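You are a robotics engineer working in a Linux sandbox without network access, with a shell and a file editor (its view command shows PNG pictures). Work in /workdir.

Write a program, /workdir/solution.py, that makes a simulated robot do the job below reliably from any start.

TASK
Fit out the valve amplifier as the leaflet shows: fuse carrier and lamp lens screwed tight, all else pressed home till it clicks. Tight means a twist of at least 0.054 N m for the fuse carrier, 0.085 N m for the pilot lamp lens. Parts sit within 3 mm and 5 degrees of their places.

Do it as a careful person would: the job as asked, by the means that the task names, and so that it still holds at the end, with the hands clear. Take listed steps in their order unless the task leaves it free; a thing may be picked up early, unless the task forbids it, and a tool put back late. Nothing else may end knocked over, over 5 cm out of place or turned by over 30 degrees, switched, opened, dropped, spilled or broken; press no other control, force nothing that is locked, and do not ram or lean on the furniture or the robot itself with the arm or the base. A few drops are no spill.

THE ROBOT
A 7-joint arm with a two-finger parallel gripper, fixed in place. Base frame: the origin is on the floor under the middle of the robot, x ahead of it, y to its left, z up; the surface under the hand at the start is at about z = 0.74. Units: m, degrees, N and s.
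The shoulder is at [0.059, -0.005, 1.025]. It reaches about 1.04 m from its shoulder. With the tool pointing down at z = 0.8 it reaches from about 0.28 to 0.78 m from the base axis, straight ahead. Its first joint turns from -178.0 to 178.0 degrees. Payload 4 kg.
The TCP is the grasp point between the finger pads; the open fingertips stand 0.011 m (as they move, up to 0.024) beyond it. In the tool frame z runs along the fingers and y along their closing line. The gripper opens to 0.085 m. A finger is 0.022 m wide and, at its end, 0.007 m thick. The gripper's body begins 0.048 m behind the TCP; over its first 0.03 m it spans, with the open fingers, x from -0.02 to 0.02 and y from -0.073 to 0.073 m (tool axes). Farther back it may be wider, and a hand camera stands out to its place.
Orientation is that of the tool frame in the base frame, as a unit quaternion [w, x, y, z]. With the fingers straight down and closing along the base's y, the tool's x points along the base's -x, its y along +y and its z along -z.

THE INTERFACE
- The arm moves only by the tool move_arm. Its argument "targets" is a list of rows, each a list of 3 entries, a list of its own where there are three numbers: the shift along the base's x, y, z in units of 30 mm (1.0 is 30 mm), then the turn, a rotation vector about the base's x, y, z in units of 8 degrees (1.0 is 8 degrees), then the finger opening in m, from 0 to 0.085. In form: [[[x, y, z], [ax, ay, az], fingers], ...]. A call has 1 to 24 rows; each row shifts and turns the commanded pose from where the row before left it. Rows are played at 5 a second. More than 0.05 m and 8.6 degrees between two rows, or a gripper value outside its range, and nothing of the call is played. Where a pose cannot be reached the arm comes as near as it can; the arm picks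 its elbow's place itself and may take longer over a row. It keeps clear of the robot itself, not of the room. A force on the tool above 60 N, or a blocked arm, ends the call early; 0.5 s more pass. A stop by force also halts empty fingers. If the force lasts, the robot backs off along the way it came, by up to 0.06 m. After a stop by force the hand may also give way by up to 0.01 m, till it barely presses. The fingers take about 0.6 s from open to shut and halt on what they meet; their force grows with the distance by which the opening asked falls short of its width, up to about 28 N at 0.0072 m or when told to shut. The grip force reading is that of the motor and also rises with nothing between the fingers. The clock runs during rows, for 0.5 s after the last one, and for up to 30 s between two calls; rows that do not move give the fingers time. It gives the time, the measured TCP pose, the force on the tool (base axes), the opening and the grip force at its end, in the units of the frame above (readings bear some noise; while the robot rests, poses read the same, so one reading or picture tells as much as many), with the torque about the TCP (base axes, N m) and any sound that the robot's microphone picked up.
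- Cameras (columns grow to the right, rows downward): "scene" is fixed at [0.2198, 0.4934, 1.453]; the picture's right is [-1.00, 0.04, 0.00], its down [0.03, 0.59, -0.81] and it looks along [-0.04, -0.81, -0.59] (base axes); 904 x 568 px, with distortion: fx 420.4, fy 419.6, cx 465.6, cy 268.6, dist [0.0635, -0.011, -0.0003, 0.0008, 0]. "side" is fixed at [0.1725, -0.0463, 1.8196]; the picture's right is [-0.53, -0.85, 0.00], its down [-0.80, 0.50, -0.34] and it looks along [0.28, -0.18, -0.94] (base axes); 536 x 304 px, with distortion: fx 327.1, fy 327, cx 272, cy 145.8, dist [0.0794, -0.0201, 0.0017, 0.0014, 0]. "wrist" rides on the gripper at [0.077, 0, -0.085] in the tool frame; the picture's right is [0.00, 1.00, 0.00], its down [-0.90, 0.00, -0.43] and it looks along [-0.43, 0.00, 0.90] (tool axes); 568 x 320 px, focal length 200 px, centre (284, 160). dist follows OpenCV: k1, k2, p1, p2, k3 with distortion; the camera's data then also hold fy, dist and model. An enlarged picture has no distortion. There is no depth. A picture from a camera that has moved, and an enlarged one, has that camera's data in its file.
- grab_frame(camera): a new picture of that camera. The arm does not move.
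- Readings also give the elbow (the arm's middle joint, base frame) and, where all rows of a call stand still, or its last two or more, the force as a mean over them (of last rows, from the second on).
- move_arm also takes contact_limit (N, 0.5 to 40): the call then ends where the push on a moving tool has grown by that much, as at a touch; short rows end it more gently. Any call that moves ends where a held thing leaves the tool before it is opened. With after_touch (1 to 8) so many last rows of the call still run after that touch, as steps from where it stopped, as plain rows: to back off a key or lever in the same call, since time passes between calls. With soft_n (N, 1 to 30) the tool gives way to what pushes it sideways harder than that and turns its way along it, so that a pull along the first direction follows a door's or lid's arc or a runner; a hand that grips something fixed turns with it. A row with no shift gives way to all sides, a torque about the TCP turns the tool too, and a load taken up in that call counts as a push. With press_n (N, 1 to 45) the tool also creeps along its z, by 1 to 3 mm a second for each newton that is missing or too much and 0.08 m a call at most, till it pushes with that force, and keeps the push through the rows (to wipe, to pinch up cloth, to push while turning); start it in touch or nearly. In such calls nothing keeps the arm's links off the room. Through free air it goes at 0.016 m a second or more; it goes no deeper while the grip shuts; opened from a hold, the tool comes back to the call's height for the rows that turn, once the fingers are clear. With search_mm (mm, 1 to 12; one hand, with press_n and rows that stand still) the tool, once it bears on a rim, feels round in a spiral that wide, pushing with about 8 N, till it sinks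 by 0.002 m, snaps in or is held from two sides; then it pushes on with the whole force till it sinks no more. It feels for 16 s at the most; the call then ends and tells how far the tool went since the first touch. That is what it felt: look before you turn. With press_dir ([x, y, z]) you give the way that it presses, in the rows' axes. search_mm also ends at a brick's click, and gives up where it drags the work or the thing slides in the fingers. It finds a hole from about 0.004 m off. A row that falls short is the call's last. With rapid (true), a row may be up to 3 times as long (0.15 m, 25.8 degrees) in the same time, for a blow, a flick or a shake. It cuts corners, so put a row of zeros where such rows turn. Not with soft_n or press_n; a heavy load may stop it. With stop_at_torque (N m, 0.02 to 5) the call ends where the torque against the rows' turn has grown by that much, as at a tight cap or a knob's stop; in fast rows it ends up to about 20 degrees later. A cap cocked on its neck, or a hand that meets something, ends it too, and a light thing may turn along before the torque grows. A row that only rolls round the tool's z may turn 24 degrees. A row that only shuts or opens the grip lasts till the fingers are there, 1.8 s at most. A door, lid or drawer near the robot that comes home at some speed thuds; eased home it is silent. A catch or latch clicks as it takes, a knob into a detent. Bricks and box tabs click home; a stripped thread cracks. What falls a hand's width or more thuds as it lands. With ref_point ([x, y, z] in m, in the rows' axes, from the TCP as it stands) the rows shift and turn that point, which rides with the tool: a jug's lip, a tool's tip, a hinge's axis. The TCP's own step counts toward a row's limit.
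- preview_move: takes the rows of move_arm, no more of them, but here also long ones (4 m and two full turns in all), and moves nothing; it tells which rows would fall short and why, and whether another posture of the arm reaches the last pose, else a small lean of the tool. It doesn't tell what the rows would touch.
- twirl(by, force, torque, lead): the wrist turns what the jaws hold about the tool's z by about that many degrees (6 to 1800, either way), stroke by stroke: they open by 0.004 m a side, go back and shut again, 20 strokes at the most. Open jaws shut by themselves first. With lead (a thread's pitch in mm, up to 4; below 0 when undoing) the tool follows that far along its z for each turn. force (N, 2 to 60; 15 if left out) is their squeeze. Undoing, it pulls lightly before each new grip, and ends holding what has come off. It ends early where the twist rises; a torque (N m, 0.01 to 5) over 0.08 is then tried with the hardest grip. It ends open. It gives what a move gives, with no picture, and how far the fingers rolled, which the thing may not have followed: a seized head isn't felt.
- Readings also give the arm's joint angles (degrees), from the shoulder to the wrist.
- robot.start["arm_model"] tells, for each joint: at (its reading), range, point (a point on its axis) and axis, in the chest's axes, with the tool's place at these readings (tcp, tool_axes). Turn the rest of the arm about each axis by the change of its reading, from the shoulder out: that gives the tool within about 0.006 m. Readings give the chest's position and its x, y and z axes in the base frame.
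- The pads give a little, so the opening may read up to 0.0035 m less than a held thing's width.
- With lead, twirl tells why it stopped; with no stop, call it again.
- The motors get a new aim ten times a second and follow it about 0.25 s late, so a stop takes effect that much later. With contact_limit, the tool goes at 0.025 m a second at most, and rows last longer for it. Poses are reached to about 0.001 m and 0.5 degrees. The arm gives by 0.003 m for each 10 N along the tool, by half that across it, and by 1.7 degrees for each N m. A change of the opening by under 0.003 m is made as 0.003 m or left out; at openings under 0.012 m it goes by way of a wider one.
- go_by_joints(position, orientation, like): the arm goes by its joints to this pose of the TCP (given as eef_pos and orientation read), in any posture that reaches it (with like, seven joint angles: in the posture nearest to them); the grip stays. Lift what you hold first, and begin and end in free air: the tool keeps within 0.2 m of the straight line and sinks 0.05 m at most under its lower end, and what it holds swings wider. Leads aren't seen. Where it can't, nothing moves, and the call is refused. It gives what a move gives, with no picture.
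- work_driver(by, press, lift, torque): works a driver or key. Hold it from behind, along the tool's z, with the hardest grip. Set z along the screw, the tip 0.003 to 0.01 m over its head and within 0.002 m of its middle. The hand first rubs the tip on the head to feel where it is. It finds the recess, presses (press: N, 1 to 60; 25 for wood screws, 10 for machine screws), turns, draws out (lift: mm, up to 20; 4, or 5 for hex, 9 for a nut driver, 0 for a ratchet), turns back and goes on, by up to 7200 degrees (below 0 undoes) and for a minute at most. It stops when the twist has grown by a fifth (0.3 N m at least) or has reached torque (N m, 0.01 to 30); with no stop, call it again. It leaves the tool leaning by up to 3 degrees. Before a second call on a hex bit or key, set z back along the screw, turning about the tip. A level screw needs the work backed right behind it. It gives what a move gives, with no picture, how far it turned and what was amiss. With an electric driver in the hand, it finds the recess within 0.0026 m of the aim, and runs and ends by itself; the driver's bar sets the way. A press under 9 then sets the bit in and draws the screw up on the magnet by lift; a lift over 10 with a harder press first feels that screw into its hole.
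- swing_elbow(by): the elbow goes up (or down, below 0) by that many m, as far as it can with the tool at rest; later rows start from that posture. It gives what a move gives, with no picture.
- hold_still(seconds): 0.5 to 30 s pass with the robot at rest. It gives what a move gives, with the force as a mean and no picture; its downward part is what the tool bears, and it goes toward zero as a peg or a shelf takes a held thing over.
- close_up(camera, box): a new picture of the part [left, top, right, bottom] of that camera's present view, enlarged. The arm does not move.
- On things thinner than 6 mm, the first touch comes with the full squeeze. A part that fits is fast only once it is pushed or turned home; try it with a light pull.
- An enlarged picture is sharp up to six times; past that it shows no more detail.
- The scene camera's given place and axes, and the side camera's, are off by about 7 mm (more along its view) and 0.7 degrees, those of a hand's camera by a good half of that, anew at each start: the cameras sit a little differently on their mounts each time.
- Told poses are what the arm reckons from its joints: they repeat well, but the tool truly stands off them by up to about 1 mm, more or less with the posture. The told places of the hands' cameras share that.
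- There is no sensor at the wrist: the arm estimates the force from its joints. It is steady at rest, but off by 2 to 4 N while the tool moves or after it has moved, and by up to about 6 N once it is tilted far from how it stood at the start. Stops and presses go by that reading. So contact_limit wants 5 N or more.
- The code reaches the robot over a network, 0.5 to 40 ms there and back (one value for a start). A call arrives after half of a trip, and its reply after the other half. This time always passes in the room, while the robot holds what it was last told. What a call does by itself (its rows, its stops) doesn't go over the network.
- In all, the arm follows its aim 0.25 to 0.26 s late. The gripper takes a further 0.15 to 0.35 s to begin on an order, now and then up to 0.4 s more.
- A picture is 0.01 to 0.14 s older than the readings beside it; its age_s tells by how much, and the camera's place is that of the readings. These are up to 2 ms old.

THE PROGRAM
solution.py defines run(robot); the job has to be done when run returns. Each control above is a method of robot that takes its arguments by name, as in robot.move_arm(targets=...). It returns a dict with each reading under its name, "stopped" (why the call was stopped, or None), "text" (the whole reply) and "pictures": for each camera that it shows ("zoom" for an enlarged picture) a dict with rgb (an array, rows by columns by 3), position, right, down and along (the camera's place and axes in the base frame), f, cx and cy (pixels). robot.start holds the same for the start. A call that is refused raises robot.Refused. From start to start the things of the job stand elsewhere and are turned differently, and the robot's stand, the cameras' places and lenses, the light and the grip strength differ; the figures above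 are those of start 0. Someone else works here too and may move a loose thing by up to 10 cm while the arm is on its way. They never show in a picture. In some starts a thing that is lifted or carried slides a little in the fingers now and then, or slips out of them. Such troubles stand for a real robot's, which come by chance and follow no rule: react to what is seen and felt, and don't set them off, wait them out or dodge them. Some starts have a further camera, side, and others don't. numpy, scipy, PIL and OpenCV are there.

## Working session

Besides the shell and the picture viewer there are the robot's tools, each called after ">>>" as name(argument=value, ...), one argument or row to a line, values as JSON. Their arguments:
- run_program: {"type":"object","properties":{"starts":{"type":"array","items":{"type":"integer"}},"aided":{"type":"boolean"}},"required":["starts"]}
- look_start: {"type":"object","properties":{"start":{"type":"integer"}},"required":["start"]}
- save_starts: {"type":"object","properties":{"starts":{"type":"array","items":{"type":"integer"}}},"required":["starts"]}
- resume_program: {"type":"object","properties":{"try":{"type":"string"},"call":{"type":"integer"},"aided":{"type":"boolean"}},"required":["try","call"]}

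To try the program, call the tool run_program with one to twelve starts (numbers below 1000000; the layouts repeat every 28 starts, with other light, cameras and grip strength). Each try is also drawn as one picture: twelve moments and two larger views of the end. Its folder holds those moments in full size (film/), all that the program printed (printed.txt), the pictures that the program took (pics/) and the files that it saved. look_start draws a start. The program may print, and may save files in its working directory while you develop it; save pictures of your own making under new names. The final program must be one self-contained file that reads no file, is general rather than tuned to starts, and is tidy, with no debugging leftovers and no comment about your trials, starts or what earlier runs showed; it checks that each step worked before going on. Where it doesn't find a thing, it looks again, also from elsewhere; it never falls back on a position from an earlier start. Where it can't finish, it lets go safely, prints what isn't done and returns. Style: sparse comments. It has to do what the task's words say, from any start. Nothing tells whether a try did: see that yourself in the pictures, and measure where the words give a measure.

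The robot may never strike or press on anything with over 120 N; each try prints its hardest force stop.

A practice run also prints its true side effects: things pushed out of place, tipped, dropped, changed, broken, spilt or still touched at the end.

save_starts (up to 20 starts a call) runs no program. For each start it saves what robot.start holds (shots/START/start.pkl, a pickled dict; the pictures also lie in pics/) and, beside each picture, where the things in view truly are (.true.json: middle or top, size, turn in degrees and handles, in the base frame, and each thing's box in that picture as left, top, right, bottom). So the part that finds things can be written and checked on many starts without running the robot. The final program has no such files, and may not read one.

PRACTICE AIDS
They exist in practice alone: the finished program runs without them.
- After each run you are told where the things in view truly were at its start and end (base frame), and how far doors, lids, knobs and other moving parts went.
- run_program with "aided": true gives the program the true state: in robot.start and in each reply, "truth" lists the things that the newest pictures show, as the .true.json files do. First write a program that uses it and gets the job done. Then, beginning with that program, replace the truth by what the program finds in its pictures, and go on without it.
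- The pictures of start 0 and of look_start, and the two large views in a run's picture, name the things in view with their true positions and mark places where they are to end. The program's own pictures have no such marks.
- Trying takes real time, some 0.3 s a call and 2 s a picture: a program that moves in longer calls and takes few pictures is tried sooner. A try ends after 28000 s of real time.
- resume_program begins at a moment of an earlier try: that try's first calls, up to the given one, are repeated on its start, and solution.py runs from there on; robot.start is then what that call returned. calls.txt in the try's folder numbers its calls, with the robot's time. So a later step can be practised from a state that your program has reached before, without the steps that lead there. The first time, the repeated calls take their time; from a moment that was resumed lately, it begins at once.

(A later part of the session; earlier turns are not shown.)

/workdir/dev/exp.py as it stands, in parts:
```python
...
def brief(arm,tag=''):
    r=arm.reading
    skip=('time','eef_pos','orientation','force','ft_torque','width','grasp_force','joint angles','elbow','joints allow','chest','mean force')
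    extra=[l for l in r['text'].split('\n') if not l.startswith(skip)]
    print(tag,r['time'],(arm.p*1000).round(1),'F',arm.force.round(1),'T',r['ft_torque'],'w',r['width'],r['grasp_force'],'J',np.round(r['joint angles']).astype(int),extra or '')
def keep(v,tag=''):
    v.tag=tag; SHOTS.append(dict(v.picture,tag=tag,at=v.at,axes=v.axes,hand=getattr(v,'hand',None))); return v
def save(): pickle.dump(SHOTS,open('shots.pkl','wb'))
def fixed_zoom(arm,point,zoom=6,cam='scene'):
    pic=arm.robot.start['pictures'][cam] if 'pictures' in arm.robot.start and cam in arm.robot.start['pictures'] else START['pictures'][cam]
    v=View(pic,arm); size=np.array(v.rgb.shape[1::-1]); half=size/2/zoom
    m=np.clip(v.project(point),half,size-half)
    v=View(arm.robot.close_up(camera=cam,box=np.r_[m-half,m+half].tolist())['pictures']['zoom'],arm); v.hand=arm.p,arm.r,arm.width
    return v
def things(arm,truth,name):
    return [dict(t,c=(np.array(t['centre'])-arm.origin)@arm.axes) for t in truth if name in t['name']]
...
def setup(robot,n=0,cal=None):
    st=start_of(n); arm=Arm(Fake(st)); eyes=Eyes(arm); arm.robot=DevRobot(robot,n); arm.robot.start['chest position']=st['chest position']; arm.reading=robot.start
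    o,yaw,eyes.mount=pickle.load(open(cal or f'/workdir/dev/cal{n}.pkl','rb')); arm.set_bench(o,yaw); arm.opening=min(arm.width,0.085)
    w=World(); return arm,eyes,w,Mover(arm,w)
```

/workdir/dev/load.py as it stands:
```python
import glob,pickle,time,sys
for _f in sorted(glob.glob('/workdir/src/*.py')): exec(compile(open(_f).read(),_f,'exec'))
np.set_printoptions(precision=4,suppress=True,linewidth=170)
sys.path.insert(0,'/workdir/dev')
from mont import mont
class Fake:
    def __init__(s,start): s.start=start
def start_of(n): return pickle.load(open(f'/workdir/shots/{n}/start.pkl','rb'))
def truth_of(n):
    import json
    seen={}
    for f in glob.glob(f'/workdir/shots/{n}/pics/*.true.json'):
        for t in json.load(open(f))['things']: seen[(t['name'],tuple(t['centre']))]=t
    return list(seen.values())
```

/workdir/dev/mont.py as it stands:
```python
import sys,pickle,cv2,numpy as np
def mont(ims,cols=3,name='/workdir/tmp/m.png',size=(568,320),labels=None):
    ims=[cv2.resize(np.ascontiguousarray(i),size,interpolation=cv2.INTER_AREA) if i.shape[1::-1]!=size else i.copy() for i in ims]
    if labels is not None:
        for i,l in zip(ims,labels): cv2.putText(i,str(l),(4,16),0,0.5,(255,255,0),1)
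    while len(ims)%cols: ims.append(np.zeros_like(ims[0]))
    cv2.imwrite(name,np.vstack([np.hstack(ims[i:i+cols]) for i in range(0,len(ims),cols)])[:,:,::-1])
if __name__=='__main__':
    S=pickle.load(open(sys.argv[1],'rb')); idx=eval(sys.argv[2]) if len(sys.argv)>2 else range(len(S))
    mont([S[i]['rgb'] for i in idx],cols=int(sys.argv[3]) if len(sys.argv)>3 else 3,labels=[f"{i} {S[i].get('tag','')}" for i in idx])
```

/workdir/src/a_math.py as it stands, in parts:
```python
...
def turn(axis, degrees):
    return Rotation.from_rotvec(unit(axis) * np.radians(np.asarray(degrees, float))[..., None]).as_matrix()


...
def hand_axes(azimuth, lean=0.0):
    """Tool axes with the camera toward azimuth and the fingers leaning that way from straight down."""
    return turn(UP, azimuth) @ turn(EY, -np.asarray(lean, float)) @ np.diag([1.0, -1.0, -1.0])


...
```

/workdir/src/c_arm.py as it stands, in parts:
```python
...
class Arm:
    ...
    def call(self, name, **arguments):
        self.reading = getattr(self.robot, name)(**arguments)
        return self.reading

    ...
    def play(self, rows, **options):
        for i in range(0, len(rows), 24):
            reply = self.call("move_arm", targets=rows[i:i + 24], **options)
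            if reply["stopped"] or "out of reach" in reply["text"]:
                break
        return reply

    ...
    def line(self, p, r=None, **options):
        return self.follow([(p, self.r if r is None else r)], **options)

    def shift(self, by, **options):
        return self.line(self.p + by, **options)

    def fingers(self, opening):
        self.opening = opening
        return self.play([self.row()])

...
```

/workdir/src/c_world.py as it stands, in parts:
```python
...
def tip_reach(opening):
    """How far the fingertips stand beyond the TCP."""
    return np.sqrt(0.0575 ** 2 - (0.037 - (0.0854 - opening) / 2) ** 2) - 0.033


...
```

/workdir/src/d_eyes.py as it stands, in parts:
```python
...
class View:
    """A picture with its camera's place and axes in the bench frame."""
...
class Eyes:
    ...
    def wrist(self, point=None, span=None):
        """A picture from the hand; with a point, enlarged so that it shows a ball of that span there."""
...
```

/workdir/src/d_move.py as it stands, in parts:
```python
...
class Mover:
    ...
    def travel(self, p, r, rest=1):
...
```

>>> run_program(
  starts=[0],
  aided=true,
)

```text
start 0: the program ran to its end; ended at 45 s after 39 calls; force stops 0; side effects: none; picture: runs/010_start0/film.png
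truly, at the start (base frame, m): valve shield middle [0.677, 0.015, 0.754], turned 132.0 degrees; small valve middle [0.812, -0.027, 0.79], turned -135.0 degrees; valve shield middle [0.629, -0.002, 0.754], turned 106.0 degrees; small valve middle [0.765, -0.074, 0.79], turned -135.0 degrees; fluted knob middle [0.349, -0.325, 0.749], turned 139.0 degrees; valve shield middle [0.819, 0.045, 0.763], turned 70.0 degrees; black-based power valve middle [0.823, -0.266, 0.769], turned -118.0 degrees; black-based power valve middle [0.778, -0.226, 0.769], turned -56.0 degrees; small valve middle [0.718, -0.12, 0.79], turned -135.0 degrees; brown-based rectifier valve middle [0.815, -0.123, 0.804], turned -135.0 degrees; fuse carrier middle [0.273, -0.652, 0.756], turned -41.0 degrees; pilot bulb middle [0.299, -0.61, 0.788], turned -135.0 degrees; fluted knob middle [0.169, -0.487, 0.749], turned -92.0 degrees; pilot lamp lens middle [0.214, -0.525, 0.769], turned -135.0 degrees; fluted knob middle [0.147, -0.557, 0.749], turned 1.0 degrees; fluted knob middle [0.238, -0.409, 0.749], turned -51.0 degrees
truly, at the end (base frame, m): valve shield middle [0.677, 0.015, 0.754], turned 132.0 degrees; small valve middle [0.812, -0.027, 0.79], turned -135.0 degrees; valve shield middle [0.629, -0.002, 0.754], turned 106.0 degrees; small valve middle [0.765, -0.074, 0.79], turned -135.0 degrees; fluted knob middle [0.349, -0.325, 0.749], turned 139.0 degrees; valve shield middle [0.819, 0.045, 0.763], turned 70.0 degrees; black-based power valve middle [0.823, -0.266, 0.769], turned -118.0 degrees; black-based power valve middle [0.778, -0.226, 0.769], turned -56.0 degrees; small valve middle [0.718, -0.12, 0.79], turned -135.0 degrees; brown-based rectifier valve middle [0.815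, -0.123, 0.804], turned -135.0 degrees; fuse carrier middle [0.273, -0.652, 0.756], turned -41.0 degrees; pilot bulb middle [0.443, -0.385, 0.815], turned -115.0 degrees; fluted knob middle [0.169, -0.487, 0.749], turned -92.0 degrees; pilot lamp lens middle [0.214, -0.525, 0.769], turned -135.0 degrees; fluted knob middle [0.147, -0.557, 0.749], turned 1.0 degrees; fluted knob middle [0.238, -0.409, 0.749], turned -51.0 degrees
870.5] F [-0.9 -1.4  0. ] T [0.11, -0.09, -0.16] w 0.012 27.9 J [-43  41   3  81  -3  59   2] 
   want [-45.  41.  -0.  81.  -0.  59.   0.] err [-0.9 -0.2  0.5] 4.3
near 23.7 [124.2 -72.7 848. ] F [-0.8 -0.7  0.5] T [0.14, 0.15, 0.11] w 0.012 27.6 J [-44  42   3  82  -3  56   3] 
step 24.9 [124.3 -72.4 846.9] F [-0.8 -0.7  0.2] T [0.11, 0.12, 0.04] w 0.012 27.8 J [-44  42   3  82  -3  56   3] 
step 26.0 [124.3 -72.4 845.7] F [-0.7 -0.9  0.1] T [0.07, 0.04, 0.07] w 0.012 27.9 J [-44  42   3  82  -3  56   3] 
step 27.1 [124.4 -72.3 844.6] F [-0.8 -0.8  0.1] T [0.18, 0.07, 0.04] w 0.012 27.8 J [-44  43   3  82  -3  55   3] 
step 28.3 [124.5 -72.6 843.7] F [-0.6 -0.9  0.3] T [0.14, 0.07, 0.0] w 0.012 28.4 J [-44  43   3  82  -3  55   3] 
step 29.4 [124.4 -72.3 843.2] F [-0.7 -0.8  0.5] T [0.16, 0.06, 0.02] w 0.012 28.0 J [-44  43   3  82  -3  55   3] 
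step 30.5 [124.2 -72.  842.2] F [-0.7 -0.1  0.4] T [0.17, 0.05, 0.06] w 0.012 28.1 J [-44  43   3  82  -3  55   3] 
step 31.7 [124.  -72.  840.9] F [-0.6 -0.2  0.1] T [0.15, 0.08, 0.02] w 0.012 27.1 J [-44  43   3  82  -3  55   3] 
step 32.8 [124.  -71.9 839.8] F [-0.5  0.2 -0.1] T [0.19, 0.15, 0.04] w 0.012 27.6 J [-44  43   3  83  -3  55   3] 
step 33.9 [124.  -71.9 838.9] F [-0.3 -0.   0.1] T [0.17, 0.07, -0.01] w 0.012 27.9 J [-44  43   3  83  -3  55   3] 
step 35.0 [123.8 -72.1 837.8] F [-0.7 -0.2  0.3] T [0.12, 0.15, -0.01] w 0.012 28.2 J [-44  43   3  83  -3  54   3] 
step 36.2 [123.9 -72.  837.4] F [-0.6 -0.2  1.4] T [0.11, 0.22, 0.01] w 0.012 27.8 J [-44  43   3  83  -3  54   3] 
step 37.3 [123.9 -72.  837.3] F [-0.6 -0.6  2.8] T [0.11, 0.23, 0.01] w 0.012 28.1 J [-44  43   3  83  -3  54   3] 
step 38.4 [123.9 -71.9 837.3] F [-0.6 -1.1  4.6] T [0.12, 0.24, 0.01] w 0.012 27.8 J [-44  43   3  83  -3  54   3] 
step 39.6 [124.1 -71.5 837.3] F [-0.6 -1.5  6.2] T [0.12, 0.25, 0.01] w 0.012 27.9 J [-44  43   3  83  -3  54   3] 
step 40.7 [124.2 -71.6 837.3] F [-1.3 -1.4  7.6] T [0.14, 0.23, 0.01] w 0.012 27.8 J [-44  43   3  83  -3  54   3] 
step 41.8 [124.2 -71.6 837.3] F [-1.4 -2.   9.2] T [0.15, 0.24, 0.01] w 0.012 28.2 J [-44  43   3  83  -3  54   3] 
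open 43.4 [124.  -72.  837.3] F [-1.2 -0.2  0.6] T [0.07, 0.25, 0.05] w 0.0297 0.1 J [-44  43   3  83  -3  54   3] 
dict_keys(['stopped', 'text', 'taken', 'truth', 'pictures'])
{'name': 'pilot bulb', 'centre': [0.443, -0.385, 0.815], 'size': [0.012, 0.012, 0.026], 'yaw': -115.0, 'tilt': 0, 'foot_top_z': [0.802, 0.828], 'c': array([ 0.124 , -0.0714,  0.8145])}
```

```bash
cd /workdir; head -12 runs/010_start0/printed.txt; cat runs/010_start0/calls.txt | cut -c1-200 | head -20; python3 dev/mont.py runs/010_start0/shots.pkl
```

```text
above bulb 4.0 [385.6 -14.9 860.4] F [-0.6  0.1 -0.4] T [0.22, -0.04, -0.11] w 0.0348 0.0 J [-68  57   3  49  -3  75   5] 
   want [-69.  57.  -0.  49.  -0.  74.   4.] err [0.6 0.1 0.4] 2.9
down 6.6 [384.7 -15.  808.8] F [-0.2 -0.8  0.9] T [0.12, -0.03, 0.13] w 0.0348 0.1 J [-68  60   3  52  -3  68   5] 
shut 7.9 [384.7 -14.9 810. ] F [ 0.  -0.6  0.5] T [0.15, -0.02, 0.07] w 0.012 27.5 J [-68  60   3  52  -3  68   5] 
up 9.5 [384.7 -15.4 850. ] F [-0.6 -0.7 -0.9] T [0.12, 0.01, -0.19] w 0.012 27.8 J [-67  57   3  50  -3  73   5] 
show 15.7 [-101.9 -631.8 1214.7] F [ 1.5 -1.1 -1. ] T [0.17, -0.37, -0.07] w 0.012 27.6 J [-27 -24 -10 103 -40 107 -84] 
   want [ -5. -24.   0. 104. -37. 100. -94.] err [ 0.4  0.4 -1. ] 7.2
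above pilot 21.1 [123.1 -72.2 870.5] F [-0.9 -1.4  0. ] T [0.11, -0.09, -0.16] w 0.012 27.9 J [-43  41   3  81  -3  59   2] 
   want [-45.  41.  -0.  81.  -0.  59.   0.] err [-0.9 -0.2  0.5] 4.3
near 23.7 [124.2 -72.7 848. ] F [-0.8 -0.7  0.5] T [0.14, 0.15, 0.11] w 0.012 27.6 J [-44  42   3  82  -3  56   3] 
step 24.9 [124.3 -72.4 846.9] F [-0.8 -0.7  0.2] T [0.11, 0.12, 0.04] w 0.012 27.8 J [-44  42   3  82  -3  56   3] 
step 26.0 [124.3 -72.4 845.7] F [-0.7 -0.9  0.1] T [0.07, 0.04, 0.07] w 0.012 27.9 J [-44  42   3  82  -3  56   3] 
1 4.0 s move_arm
2 5.0 s hold_still
3 5.0 s close_up
4 6.6 s move_arm
5 7.9 s move_arm
6 7.9 s close_up
7 9.5 s move_arm
8 9.5 s close_up
9 15.0 s move_arm
10 15.7 s move_arm
11 16.8 s hold_still
12 16.8 s close_up
13 21.1 s move_arm
14 22.2 s hold_still
15 22.2 s close_up
16 23.7 s move_arm
17 23.8 s close_up
18 24.9 s move_arm
19 26.0 s move_arm
20 27.1 s move_arm
```

View /workdir/tmp/m.png

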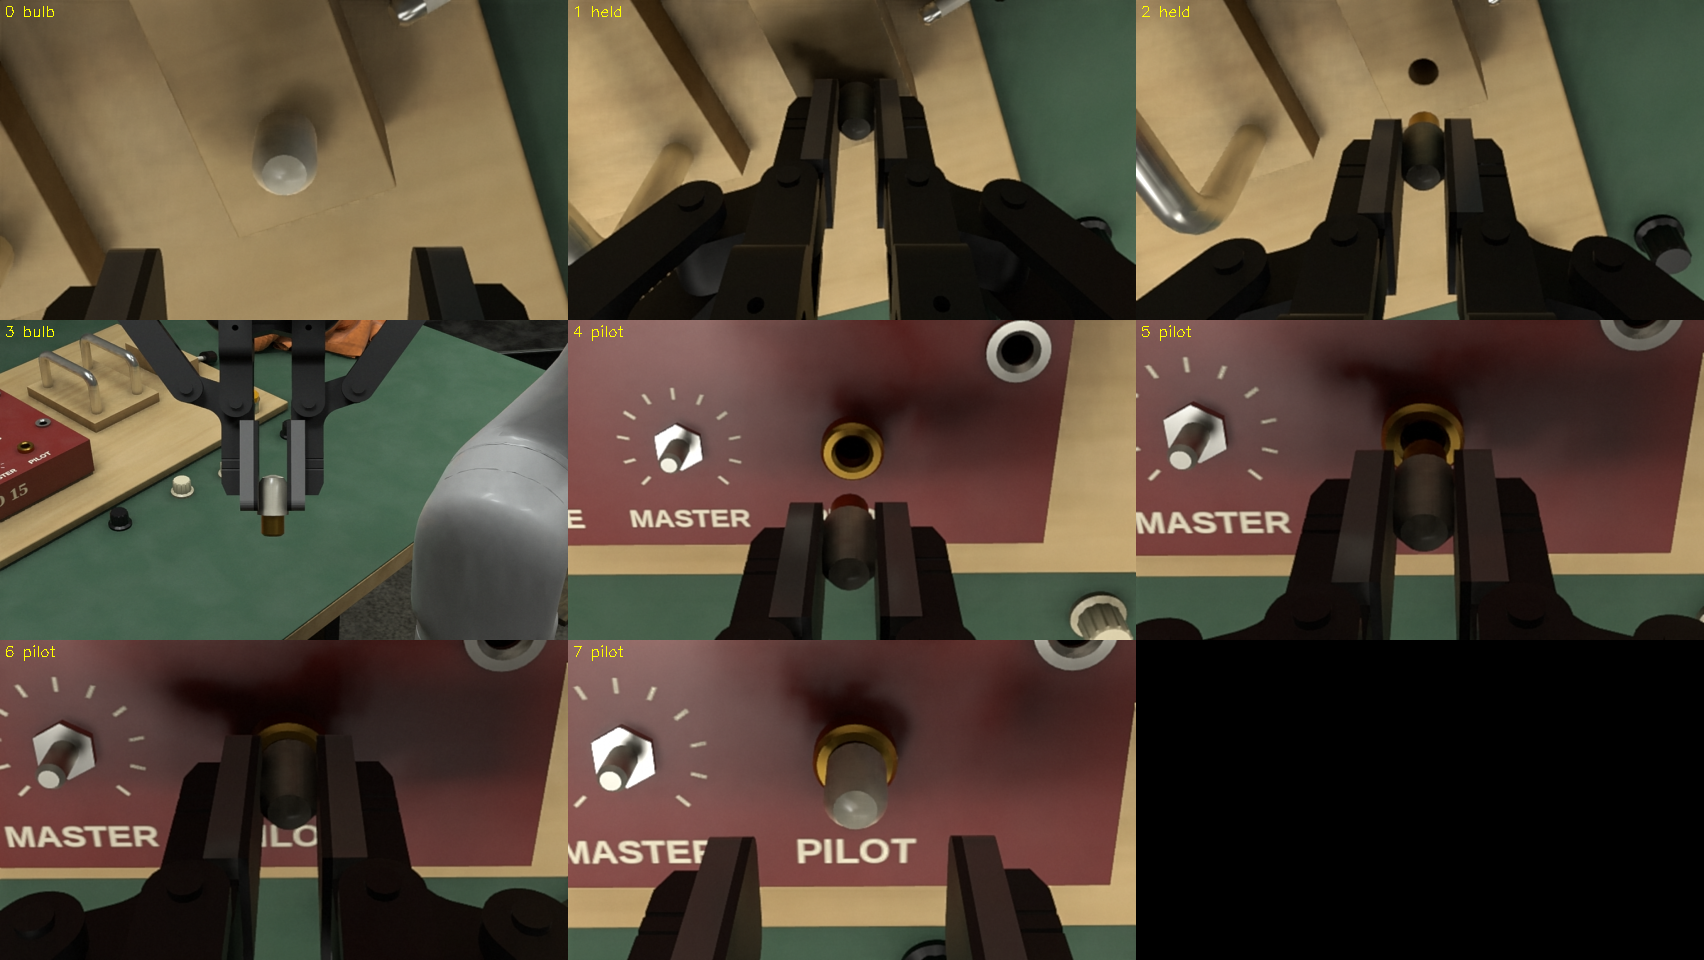

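```bash
cd /workdir; cat >> dev/exp.py <<'E'
class X:
    def __init__(s,robot,n=0):
        s.arm,s.eyes,s.W,s.M=setup(robot,n)
    def T(s,p,r,tag=''):
        p=np.array(p); s.M.travel(p,r); brief(s.arm,tag)
    def show(s,tag,zoom=4,spin=0,off=0.025):
        arm=s.arm; v=View(arm.robot.first['pictures']['scene'],arm)
        p=v.at+v.axes[:,2]*0.40; z=v.axes[:,1]; x=turn(z,spin)@v.axes[:,2]; r=np.array([x,np.cross(z,x),z]).T
        s.T(p,r,'show'); arm.call('hold_still',seconds=0.5); keep(fixed_zoom(arm,p+off*z,zoom),tag)
    def tr(s,name,near=None):
        T={}
        for cam in ('wrist','scene'):
            for t in things(s.arm,s.arm.robot.grab_frame(camera=cam).get('truth',[]),name): T[tuple(t['centre'])]=t
        for t in T.values():
            if near is None or np.linalg.norm(t['c'][:2]-near[:2])<0.05: print('   TRUTH',t['name'],(t['c']*1000).round(1),'tilt',t['tilt'],'yaw',t['yaw'],t['foot_top_z'],{k:v for k,v in t.items() if k not in('name','c','tilt','yaw','foot_top_z','centre','size','box')})
    def pick(s,xy,tipz,w,az,tag,open_=0.022,lift=0.04):
        arm=s.arm; r=hand_axes(az,0); arm.opening=min(w+open_,0.085); z=tipz+tip_reach(w)
        s.T([*xy,z+0.06],r,'above '+tag); arm.call('hold_still',seconds=0.5)
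        keep(s.eyes.wrist(np.array([*xy,tipz]),0.07),tag)
        arm.line(np.array([*xy,z]),step=0.02); brief(arm,'down')
        arm.fingers(0.0); brief(arm,'shut')
        arm.shift(lift*UP,step=0.015); brief(arm,'up'); keep(s.eyes.wrist(arm.p-0.02*UP,0.08),'held')
    def press(s,n,rows=10,**k):
        s.arm.play([s.arm.row()]*rows,press_n=n,press_dir=[0,0,-1],**k); brief(s.arm,f'press{n}{k}')
E
cat > solution.py <<'E'
exec(open('/workdir/dev/exp.py').read())
def run(robot):
    try: go(robot)
    finally: save()
def go(robot):
    x=X(robot); arm=x.arm; eyes=x.eyes
    A=np.array
    x.pick((0.385,-0.015),0.787,0.012,70,'bulb')
    x.T([0.124,-0.072,0.87],hand_axes(90,0)); arm.line(A([0.124,-0.072,0.848]),step=0.01); brief(arm)
    x.press(25,3,search_mm=3); print(arm.reading['text']); x.tr('bulb')
    x.press(25,10); x.tr('bulb')
    arm.fingers(0.03); brief(arm,'open'); arm.shift(0.04*UP,step=0.015); x.tr('bulb')
    # lens
    x.pick((0.3848,-0.1346),0.764,0.025,60,'lens'); x.show('lens')
    x.T([0.124,-0.072,0.89],hand_axes(90,0)); arm.line(A([0.124,-0.072,0.86]),step=0.01); brief(arm)
    arm.line(A([0.124,-0.072,0.83]),step=0.005,contact_limit=5); brief(arm,'touch'); x.tr('lens'); keep(eyes.wrist(A([0.124,-0.072,0.82]),0.06),'lens')
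    x.press(6,5); x.tr('lens')
    for k in range(3):
        arm.call('twirl',by=720,force=28,torque=0.12,lead=1.0); brief(arm,'twirl'); x.tr('lens')
        if 'twist' in arm.reading['text']: break
    print(arm.reading['text'])
    arm.opening=0.05; arm.shift(0.04*UP,step=0.015); keep(eyes.wrist(A([0.124,-0.072,0.82]),0.06),'lens')
    # knob
    x.pick((0.2858,-0.1995),0.746,0.018,70,'knob'); x.show('knob')
    x.T([0.077,-0.072,0.88],hand_axes(90,0)); arm.line(A([0.077,-0.072,0.852]),step=0.01); brief(arm)
    x.press(30,3,search_mm=3); x.tr('knob',A([0.077,-0.072]))
    arm.fingers(0.035); brief(arm,'open'); arm.shift(0.04*UP,step=0.015); x.tr('knob',A([0.077,-0.072]));keep(eyes.wrist(A([0.077,-0.072,0.82]),0.06),'knob')
    # small
    x.pick((-0.258,-0.064),0.792,0.021,130,'small'); x.show('small')
    x.T([-0.014,-0.012,0.92],hand_axes(60,0)); arm.line(A([-0.014,-0.012,0.88]),step=0.01); brief(arm)
    x.press(30,3,search_mm=3); x.tr('small',A([-0.014,-0.012]))
    arm.fingers(0.04); brief(arm,'open'); arm.shift(0.05*UP,step=0.015); x.tr('small',A([-0.014,-0.012]));keep(eyes.wrist(A([-0.014,-0.012,0.83]),0.08),'small')
    # rectifier
    x.pick((-0.324,0.006),0.825,0.026,125,'rect',open_=0.03); x.show('rect',3,off=0.04)
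    x.T([0.066,0.066,0.97],hand_axes(90,0)); arm.line(A([0.066,0.066,0.91]),step=0.01); brief(arm)
    x.press(35,3,search_mm=3); x.tr('rect')
    arm.fingers(0.055); brief(arm,'open'); arm.shift(0.05*UP,step=0.015); x.tr('rect');keep(eyes.wrist(A([0.066,0.066,0.85]),0.11),'rect')
    # handle
    x.pick((0.25,0.02),0.806,0.012,90,'handle'); x.show('handle',2.5,spin=-70)
    x.T([0.166,0.0,0.92],hand_axes(90,0)); arm.line(A([0.166,0.0,0.888]),step=0.01); brief(arm); keep(eyes.wrist(),'handle')
    x.press(40,3,search_mm=3)
    arm.fingers(0.04); brief(arm,'open'); arm.shift(0.05*UP,step=0.015); keep(eyes.wrist(),'handle')
E
```

```text
(no output)
```

>>> run_program(
  starts=[0],
  aided=true,
)

```text
start 0: the program ran to its end; ended at 261 s after 120 calls; force stops 0; side effects: none; picture: runs/011_start0/film.png
truly, at the start (base frame, m): valve shield middle [0.677, 0.015, 0.754], turned 132.0 degrees; small valve middle [0.812, -0.027, 0.79], turned -135.0 degrees; valve shield middle [0.629, -0.002, 0.754], turned 106.0 degrees; small valve middle [0.765, -0.074, 0.79], turned -135.0 degrees; fluted knob middle [0.349, -0.325, 0.749], turned 139.0 degrees; valve shield middle [0.819, 0.045, 0.763], turned 70.0 degrees; black-based power valve middle [0.823, -0.266, 0.769], turned -118.0 degrees; black-based power valve middle [0.778, -0.226, 0.769], turned -56.0 degrees; small valve middle [0.718, -0.12, 0.79], turned -135.0 degrees; brown-based rectifier valve middle [0.815, -0.123, 0.804], turned -135.0 degrees; fuse carrier middle [0.273, -0.652, 0.756], turned -41.0 degrees; pilot bulb middle [0.299, -0.61, 0.788], turned -135.0 degrees; fluted knob middle [0.169, -0.487, 0.749], turned -92.0 degrees; pilot lamp lens middle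 [0.214, -0.525, 0.769], turned -135.0 degrees; fluted knob middle [0.147, -0.557, 0.749], turned 1.0 degrees; fluted knob middle [0.238, -0.409, 0.749], turned -51.0 degrees
truly, at the end (base frame, m): valve shield middle [0.677, 0.015, 0.754], turned 132.0 degrees; small valve middle [0.812, -0.027, 0.79], turned -135.0 degrees; valve shield middle [0.629, -0.002, 0.754], turned 106.0 degrees; small valve middle [0.765, -0.074, 0.79], turned -135.0 degrees; fluted knob middle [0.349, -0.325, 0.749], turned 139.0 degrees; valve shield middle [0.819, 0.046, 0.763], turned 70.0 degrees; black-based power valve middle [0.823, -0.266, 0.769], turned -118.0 degrees; black-based power valve middle [0.778, -0.226, 0.769], turned -56.0 degrees; small valve middle [0.582, -0.329, 0.84], turned 158.0 degrees; brown-based rectifier valve middle [0.815, -0.123, 0.804], turned -135.0 degrees; fuse carrier middle [0.273, -0.652, 0.756], turned -41.0 degrees; fluted knob middle [0.169, -0.487, 0.749], turned -92.0 degrees; pilot lamp lens middle [0.443, -0.385, 0.819], turned -99.0 degrees; fluted knob middle [0.147, -0.557, 0.749], turned 1.0 degrees; fluted knob middle [0.477, -0.352, 0.816], turned -30.0 degrees; fluted knob middle [0.288, -0.378, 0.749], turned -15.0 degrees
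 w 0.0564 0.0 J [-18  74   9   1  -8 104 -22] ['out of reach, approached as far as the arm can: row 2 (row 2: joint 4 at its end (1 is at the shoulder); short by 0.01 m and 0.0 degrees)']
shut 189.7 [-199.5   21.6  904.1] F [-0.4  0.6 -0.4] T [0.13, 0.13, -0.04] w 0.0 20.9 J [-18  74   9   1  -8 104 -22] 
up 191.0 [-198.8   19.2  917.3] F [ 0.2  0.2 -0.8] T [0.0, -0.05, -0.19] w 0.0 21.1 J [-18  73  11   2 -10 104 -22] ['out of reach, approached as far as the arm can: row 2 (row 2: joint 4 at its end (1 is at the shoulder); short by 0.007 m and 0.0 degrees)']
show 195.6 [-102.2 -632.2 1215. ] F [1.8 0.4 0.1] T [0.23, -0.06, -0.15] w 0.0 21.3 J [ -8 -24  -1 104 -38 101 -92] 
 201.6 [ 65.7  65.6 969.7] F [-1.1 -0.1 -0.1] T [-0.02, 0.45, 0.05] w 0.0 21.1 J [-39  63  14  16 -13 102  -3] 
 203.7 [ 66.3  66.5 910.4] F [-0.8  1.2  0.9] T [0.33, 0.2, 0.12] w 0.0 20.8 J [-37  61  14  30 -12  89  -1] 
press35{'search_mm': 3} 216.2 [ 66.5  66.7 832. ] F [-0.2  0.4  2.2] T [0.24, 0.06, 0.14] w 0.0 20.9 J [-36  64  14  40 -13  78   0] 
   TRUTH brown-based rectifier valve [-324.2    6.9  803.5] tilt 0 yaw -135.0 [0.756, 0.853] {}
open 217.6 [ 82.   66.3 829.1] F [7.8 0.1 1.2] T [0.42, 0.1, -0.01] w 0.0525 0.1 J [-37  64  14  40 -12  78   1] 
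   TRUTH brown-based rectifier valve [-324.2    6.9  803.5] tilt 0 yaw -135.0 [0.756, 0.853] {}
above handle 221.4 [250.2  20.1 891. ] F [-1.5  0.4 -0.6] T [0.25, 0.14, -0.28] w 0.0339 0.0 J [-52  54  13  49 -11  78  17] 
down 224.2 [249.8  20.4 830.2] F [-0.4  0.1  0. ] T [0.17, -0.07, -0.12] w 0.0339 0.1 J [-52  57  12  54 -11  70  17] 
shut 225.6 [249.9  20.5 830.2] F [-0.2  0.   0. ] T [0.15, -0.06, -0.11] w 0.0117 27.9 J [-52  57  12  54 -11  70  17] 
up 227.1 [249.5  20.6 870.4] F [-0.4 -0.4 -2. ] T [-0.13, 0.1, -0.32] w 0.0117 27.9 J [-52  55  13  51 -11  75  17] 
show 232.3 [-101.5 -632.4 1215.8] F [ 1.8 -0.5 -2.2] T [0.52, -0.18, -0.28] w 0.0117 27.9 J [-19 -24  -6 104 -40 105 -18] 
 237.9 [166.3   0.1 919.8] F [-0.4 -0.8 -0.7] T [0.17, -0.1, -0.06] w 0.0117 27.5 J [-44  48  13  58 -10  76  10] 
 239.7 [165.7  -0.6 888.1] F [-0.1 -0.6  0. ] T [-0.02, -0.16, -0.08] w 0.0117 27.5 J [-44  49  12  61 -10  71  10] 
press40{'search_mm': 3} 258.0 [166.1   1.8 867.1] F [-0.3  0.5  6.7] T [0.28, 0.05, 0.06] w 0.0117 27.9 J [-44  51  12  61 -10  69  10] ['the tool went since the first touch: [0.0007, -0.0016, -0.0025]']
open 259.6 [166.3   1.6 867.2] F [0.1 0.1 0.2] T [0.2, 0.01, -0.04] w 0.0405 0.0 J [-44  51  12  61 -10  69  10]
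```

```bash
cd /workdir; d=$(ls -d runs/* | tail -1); cat $d/printed.txt | cut -c1-420; python3 dev/mont.py $d/shots.pkl
```

```text
above bulb 4.0 [385.7 -15.4 871.4] F [-0.7  0.1 -0.7] T [0.17, 0.06, -0.15] w 0.0336 0.0 J [-68  56   3  48  -3  76   5] 
down 6.6 [384.3 -14.8 811. ] F [-0.3 -0.7  0.8] T [0.11, -0.01, 0.1] w 0.0336 0.1 J [-67  60   3  52  -3  68   6] 
shut 7.9 [384.4 -14.8 811.1] F [-0.3 -0.7  0.9] T [0.11, -0.01, 0.11] w 0.012 27.5 J [-67  60   3  52  -3  68   6] 
up 9.4 [384.6 -14.7 851.6] F [-0.5 -0.9 -0.9] T [0.13, -0.05, -0.12] w 0.012 28.1 J [-67  57   4  50  -3  73   5] 
 11.8 [124.1 -71.8 870.3] F [-0.1  0.  -0.5] T [0.07, -0.1, -0.06] w 0.0123 27.6 J [-46  41  -2  80   1  59  -1] 
 13.3 [123.9 -72.  847.5] F [-1.1 -0.7  0.1] T [-0.02, -0.06, 0.11] w 0.0123 28.1 J [-46  42  -2  82   1  56  -1] 
press25{'search_mm': 3} 19.2 [123.7 -71.9 835.8] F [-1.7 -1.8  9.8] T [0.08, 0.2, 0.05] w 0.012 27.9 J [-46  44  -2  82   1  54  -1] ['the tool went since the first touch: [-0.0001, 0.0003, -0.0099]', 'heard: snap', 'stopped in row 3: it sank and bears again, or is held from two sides; the commanded pose is now the measured one']
time: 19.2
eef_pos: [0.4428, -0.3844, 0.8363]
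orientation: [-0.001, 0.924, -0.383, -0.001]
force: [1.7, 0.9, 1.6]
mean force: [-0.11, 2.48, 9.8]
ft_torque: [0.08, 0.2, 0.05]
width: 0.012
grasp_force: 27.9
joint angles: [-46.2, 43.5, -1.6, 82.5, 1.2, 54.2, -0.6]
elbow: [0.2562, -0.2131, 1.3302]
joints allow a turn about the tool's z of: [220.0, -220.0]
the tool went since the first touch: [-0.0001, 0.0003, -0.0099]
chest position: [0.0001, -0.0001, 1.0249]
chest axes: [[1.0, 0.0, 0.0], [0.0, 1.0, 0.0], [0.0, 0.0, 1.0]]
heard: snap
stopped in row 3: it sank and bears again, or is held from two sides; the commanded pose is now the measured one
   TRUTH pilot bulb [124.  -71.4 813.5] tilt 1 yaw -122.0 [0.801, 0.827] {}
press25{} 21.8 [123.6 -71.4 833.9] F [-1.5 -7.2 21.3] T [0.13, 0.35, 0.07] w 0.012 27.9 J [-46  44  -2  83   1  54  -1] 
   TRUTH pilot bulb [124.  -71.4 813.5] tilt 0 yaw -123.0 [0.801, 0.827] {}
open 23.4 [123.6 -71.4 833.8] F [-1.4 -0.   1.2] T [0.07, 0.2, 0.1] w 0.03 0.0 J [-46  43  -2  83   1  53  -1] 
   TRUTH pilot bulb [124.  -71.4 813.5] tilt 0 yaw -123.0 [0.801, 0.827] {}
above lens 27.4 [ 385.  -135.3  847.9] F [-0.6 -0.3 -0.3] T [0.25, 0.21, -0.07] w 0.0468 0.1 J [-70  43   7  82  -6  56   3] 
down 30.0 [ 384.8 -134.7  788.1] F [-0.1 -0.3 -0.1] T [0.12, 0.09, -0.19] w 0.0468 0.1 J [-70  48   6  84  -6  49   4] 
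shut 31.8 [ 384.9 -134.8  788.1] F [-0.2 -0.3 -0.1] T [0.13, 0.1, -0.19] w 0.0249 27.6 J [-70  48   6  84  -6  49   4] 
up 33.4 [ 385.  -134.4  828.6] F [-0.6 -1.  -0.3] T [-0.02, -0.23, -0.01] w 0.0249 27.6 J [-70  44   7  82  -6  54   4] 
show 38.8 [-102.1 -632.3 1215.6] F [ 2.1 -0.4 -1.2] T [0.32, -0.2, -0.29] w 0.0249 27.5 J [-26 -24  -9 104 -41 107 -85] 
 44.2 [124.  -72.1 889.4] F [-0.1 -0.8  0.9] T [0.06, 0.08, -0.05] w 0.0249 28.1 J [-43  39   4  79  -3  62   3] 
 45.7 [124. -72. 860.] F [-0.  -1.3  0.1] T [-0.01, -0.07, 0.0] w 0.0249 27.7 J [-43  41   4  81  -3  58   3] 
touch 47.5 [123.7 -71.4 841.2] F [1.1 0.1 0.9] T [0.2, 0.01, -0.02] w 0.0249 27.3 J [-43  43   4  82  -4  55   3] ["stopped in row 6: the force on the tool changed by as much as was asked; the commanded pose now lies on the row's line, as far along as the tool got"]
   TRUTH pilot lamp lens [124.  -71.4 821.5] tilt 0 yaw -105.0 [0.807, 0.837] {}
press6{} 49.2 [123.7 -71.5 841.2] F [0.6 0.7 4.9] T [0.23, 0.06, -0.03] w 0.0249 28.0 J [-43  43   4  82  -4  55   3] 
   TRUTH pilot lamp lens [124.  -71.4 821.5] tilt 0 yaw -105.0 [0.807, 0.837] {}
twirl 107.5 [123.5 -70.8 838.2] F [ 0.9 -1.8 -0.7] T [-0.08, -0.25, 0.0] w 0.0381 0.1 J [-26  47  36  83 -30  60 -92] ['fingers rolled: 685.0', 'strokes: 6', 'stopped: the twist at the wrist rose to the torque asked for']
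   TRUTH pilot lamp lens [124.  -71.4 818.5] tilt 0 yaw -99.0 [0.804, 0.834] {}
time: 107.5
eef_pos: [0.4437, -0.3851, 0.8387]
orientation: [0.003, -0.176, 0.984, 0.007]
force: [-1.9, 0.7, -0.7]
mean force: [-1.9, 0.69, -0.71]
ft_torque: [-0.08, -0.25, 0.0]
width: 0.0381
grasp_force: 0.1
joint angles: [-26.0, 47.0, 35.6, 82.8, -30.1, 60.5, -91.5]
elbow: [0.336, -0.142, 1.3092]
chest position: [0.0001, -0.0001, 1.0249]
chest axes: [[1.0, 0.0, 0.0], [0.0, 1.0, 0.0], [0.0, 0.0, 1.0]]
fingers rolled: 685.0
strokes: 6
stopped: the twist at the wrist rose to the torque asked for
above knob 112.5 [ 285.6 -199.8  830.2] F [-0.1 -0.1 -0.3] T [0.21, -0.09, -0.08] w 0.0399 0.0 J [-59  34  11 104  -9  43  10] 
down 115.1 [ 286.2 -200.4  771.1] F [-0.4  0.1 -0.8] T [0.08, 0.01, -0.12] w 0.0399 0.0 J [-61  41   9 106 -11  34  12] 
shut 116.3 [ 286.2 -200.3  771.3] F [-0.3 -0.  -0.6] T [0.08, 0.02, -0.12] w 0.0189 28.0 J [-61  41   9 106 -11  34  12] 
up 117.8 [ 286.6 -199.5  811.2] F [-1.3 -0.9 -1.4] T [-0.16, 0.0, -0.17] w 0.0189 27.0 J [-60  36  10 105 -10  40  11] 
show 122.6 [-102.4 -632.8 1215.2] F [ 1.6 -0.1 -1.2] T [0.48, -0.24, -0.23] w 0.0189 27.6 J [-22 -24  -8 104 -40 106 -86] 
 128.0 [ 77.3 -72.2 880. ] F [0.6 0.1 0.3] T [0.37, 0.14, -0.1] w 0.0189 27.8 J [-38  40   4  80  -3  60  -2] 
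 129.5 [ 76.6 -72.2 852.2] F [-0.4 -1.1  0.2] T [-0.01, -0.17, 0.05] w 0.0189 28.0 J [-38  42   4  82  -3  56  -2] 
press30{'search_mm': 3} 138.3 [ 76.9 -73.  837.4] F [-0.1 -0.7  6.9] T [0.24, 0.08, -0.04] w 0.0189 28.1 J [-38  42   4  86  -3  50  -2] ['the tool went since the first touch: [-0.0008, 0.0009, -0.001]', 'heard: snap', 'stopped in row 3: it sank and bears again, or is held from two sides; the commanded pose is now the measured one']
   TRUTH fluted knob [ 76.6 -70.6 815.5] tilt 0 yaw -30.0 [0.806, 0.825] {}
open 139.6 [ 76.9 -73.  836.9] F [-0.2  0.1  0.1] T [0.22, 0.13, 0.12] w 0.0345 0.1 J [-38  42   4  86  -3  50  -2] 
   TRUTH fluted knob [ 76.6 -70.6 815.5] tilt 0 yaw -30.0 [0.806, 0.825] {}
above small 143.8 [-257.8  -65.1  875.8] F [ 0.4 -0.3 -0.5] T [0.3, -0.27, -0.18] w 0.0435 0.0 J [-12  59  -4  42   3  80   4] 
down 146.4 [-258.4  -64.3  815.9] F [-0.  -0.1  1.3] T [0.01, 0.05, 0.06] w 0.0435 0.0 J [-12  62  -3  46   3  72   4] 
shut 148.2 [-258.4  -64.3  816. ] F [-0.1 -0.1  1.2] T [0.0, 0.05, 0.07] w 0.0207 28.0 J [-12  62  -3  46   3  72   4] 
up 149.7 [-258.4  -63.4  856.4] F [-0.4 -0.6 -0.6] T [-0.08, 0.06, -0.32] w 0.0207 27.6 J [-12  60  -3  43   3  77   4] 
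show 154.1 [-102.6 -632.3 1214.9] F [ 1.6  0.2 -1.4] T [0.3, -0.36, -0.03] w 0.0207 28.1 J [-11 -24  -3 104 -38 102 -91] 
 159.5 [-12.6 -12.2 920.5] F [ 0.6 -1.3  0.5] T [0.06, -0.21, 0.0] w 0.0207 28.2 J [-28  48  11  57  -8  76 -38] 
 161.4 [-14.3 -12.7 879.8] F [-0.5  0.2  1.1] T [0.13, -0.07, 0.16] w 0.0207 27.4 J [-28  50  11  61  -9  70 -38] 
press30{'search_mm': 3} 179.4 [-14.2 -13.6 863.9] F [2.  0.1 6.9] T [0.29, -0.28, -0.08] w 0.0207 27.7 J [-28  50  11  64 -10  66 -37] ['the tool went since the first touch: [-0.0011, 0.0011, -0.0011]']
   TRUTH small valve [-13.8 -12.5 837.5] tilt 3 yaw 158.0 [0.81, 0.866] {}
open 181.4 [-14.1 -13.4 864.8] F [-0.   0.3  0.7] T [0.26, 0.08, -0.13] w 0.0405 0.1 J [-28  49  11  64 -10  66 -37] 
   TRUTH small valve [-13.8 -12.5 839.5] tilt 4 yaw 158.0 [0.812, 0.869] {}
above rect 185.8 [-182.7   25.   912.7] F [-0.5  0.6 -0.4] T [0.18, 0.18, -0.09] w 0.0564 0.1 J [-19  74   7   1  -6 105 -21] ['out of reach, approached as far as the arm can: row 6 (row 6: joint 4 at its end (1 is at the shoulder); short by 0.025 m and 5.0 degrees)']
down 188.2 [-199.5   21.6  904.1] F [-0.4  0.6 -0.3] T [0.12, 0.13, -0.04] w 0.0564 0.0 J [-18  74   9   1  -8 104 -22] ['out of reach, approached as far as the arm can: row 2 (row 2: joint 4 at its end (1 is at the shoulder); short by 0.01 m and 0.0 degrees)']
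shut 189.7 [-199.5   21.6  904.1] F [-0.4  0.6 -0.4] T [0.13, 0.13, -0.04] w 0.0 20.9 J [-18  74   9   1  -8 104 -22] 
up 191.0 [-198.8   19.2  917.3] F [ 0.2  0.2 -0.8] T [0.0, -0.05, -0.19] w 0.0 21.1 J [-18  73  11   2 -10 104 -22] ['out of reach, approached as far as the arm can: row 2 (row 2: joint 4 at its end (1 is at the shoulder); short by 0.007 m and 0.0 degrees)']
show 195.6 [-102.2 -632.2 1215. ] F [1.8 0.4 0.1] T [0.23, -0.06, -0.15] w 0.0 21.3 J [ -8 -24  -1 104 -38 101 -92] 
 201.6 [ 65.7  65.6 969.7] F [-1.1 -0.1 -0.1] T [-0.02, 0.45, 0.05] w 0.0 21.1 J [-39  63  14  16 -13 102  -3] 
 203.7 [ 66.3  66.5 910.4] F [-0.8  1.2  0.9] T [0.33, 0.2, 0.12] w 0.0 20.8 J [-37  61  14  30 -12  89  -1] 
press35{'search_mm': 3} 216.2 [ 66.5  66.7 832. ] F [-0.2  0.4  2.2] T [0.24, 0.06, 0.14] w 0.0 20.9 J [-36  64  14  40 -13  78   0] 
   TRUTH brown-based rectifier valve [-324.2    6.9  803.5] tilt 0 yaw -135.0 [0.756, 0.853] {}
open 217.6 [ 82.   66.3 829.1] F [7.8 0.1 1.2] T [0.42, 0.1, -0.01] w 0.0525 0.1 J [-37  64  14  40 -12  78   1] 
   TRUTH brown-based rectifier valve [-324.2    6.9  803.5] tilt 0 yaw -135.0 [0.756, 0.853] {}
above handle 221.4 [250.2  20.1 891. ] F [-1.5  0.4 -0.6] T [0.25, 0.14, -0.28] w 0.0339 0.0 J [-52  54  13  49 -11  78  17] 
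down 224.2 [249.8  20.4 830.2] F [-0.4  0.1  0. ] T [0.17, -0.07, -0.12] w 0.0339 0.1 J [-52  57  12  54 -11  70  17] 
shut 225.6 [249.9  20.5 830.2] F [-0.2  0.   0. ] T [0.15, -0.06, -0.11] w 0.0117 27.9 J [-52  57  12  54 -11  70  17] 
up 227.1 [249.5  20.6 870.4] F [-0.4 -0.4 -2. ] T [-0.13, 0.1, -0.32] w 0.0117 27.9 J [-52  55  13  51 -11  75  17] 
show 232.3 [-101.5 -632.4 1215.8] F [ 1.8 -0.5 -2.2] T [0.52, -0.18, -0.28] w 0.0117 27.9 J [-19 -24  -6 104 -40 105 -18] 
 237.9 [166.3   0.1 919.8] F [-0.4 -0.8 -0.7] T [0.17, -0.1, -0.06] w 0.0117 27.5 J [-44  48  13  58 -10  76  10] 
 239.7 [165.7  -0.6 888.1] F [-0.1 -0.6  0. ] T [-0.02, -0.16, -0.08] w 0.0117 27.5 J [-44  49  12  61 -10  71  10] 
press40{'search_mm': 3} 258.0 [166.1   1.8 867.1] F [-0.3  0.5  6.7] T [0.28, 0.05, 0.06] w 0.0117 27.9 J [-44  51  12  61 -10  69  10] ['the tool went since the first touch: [0.0007, -0.0016, -0.0025]']
open 259.6 [166.3   1.6 867.2] F [0.1 0.1 0.2] T [0.2, 0.01, -0.04] w 0.0405 0.0 J [-44  51  12  61 -10  69  10] 
```

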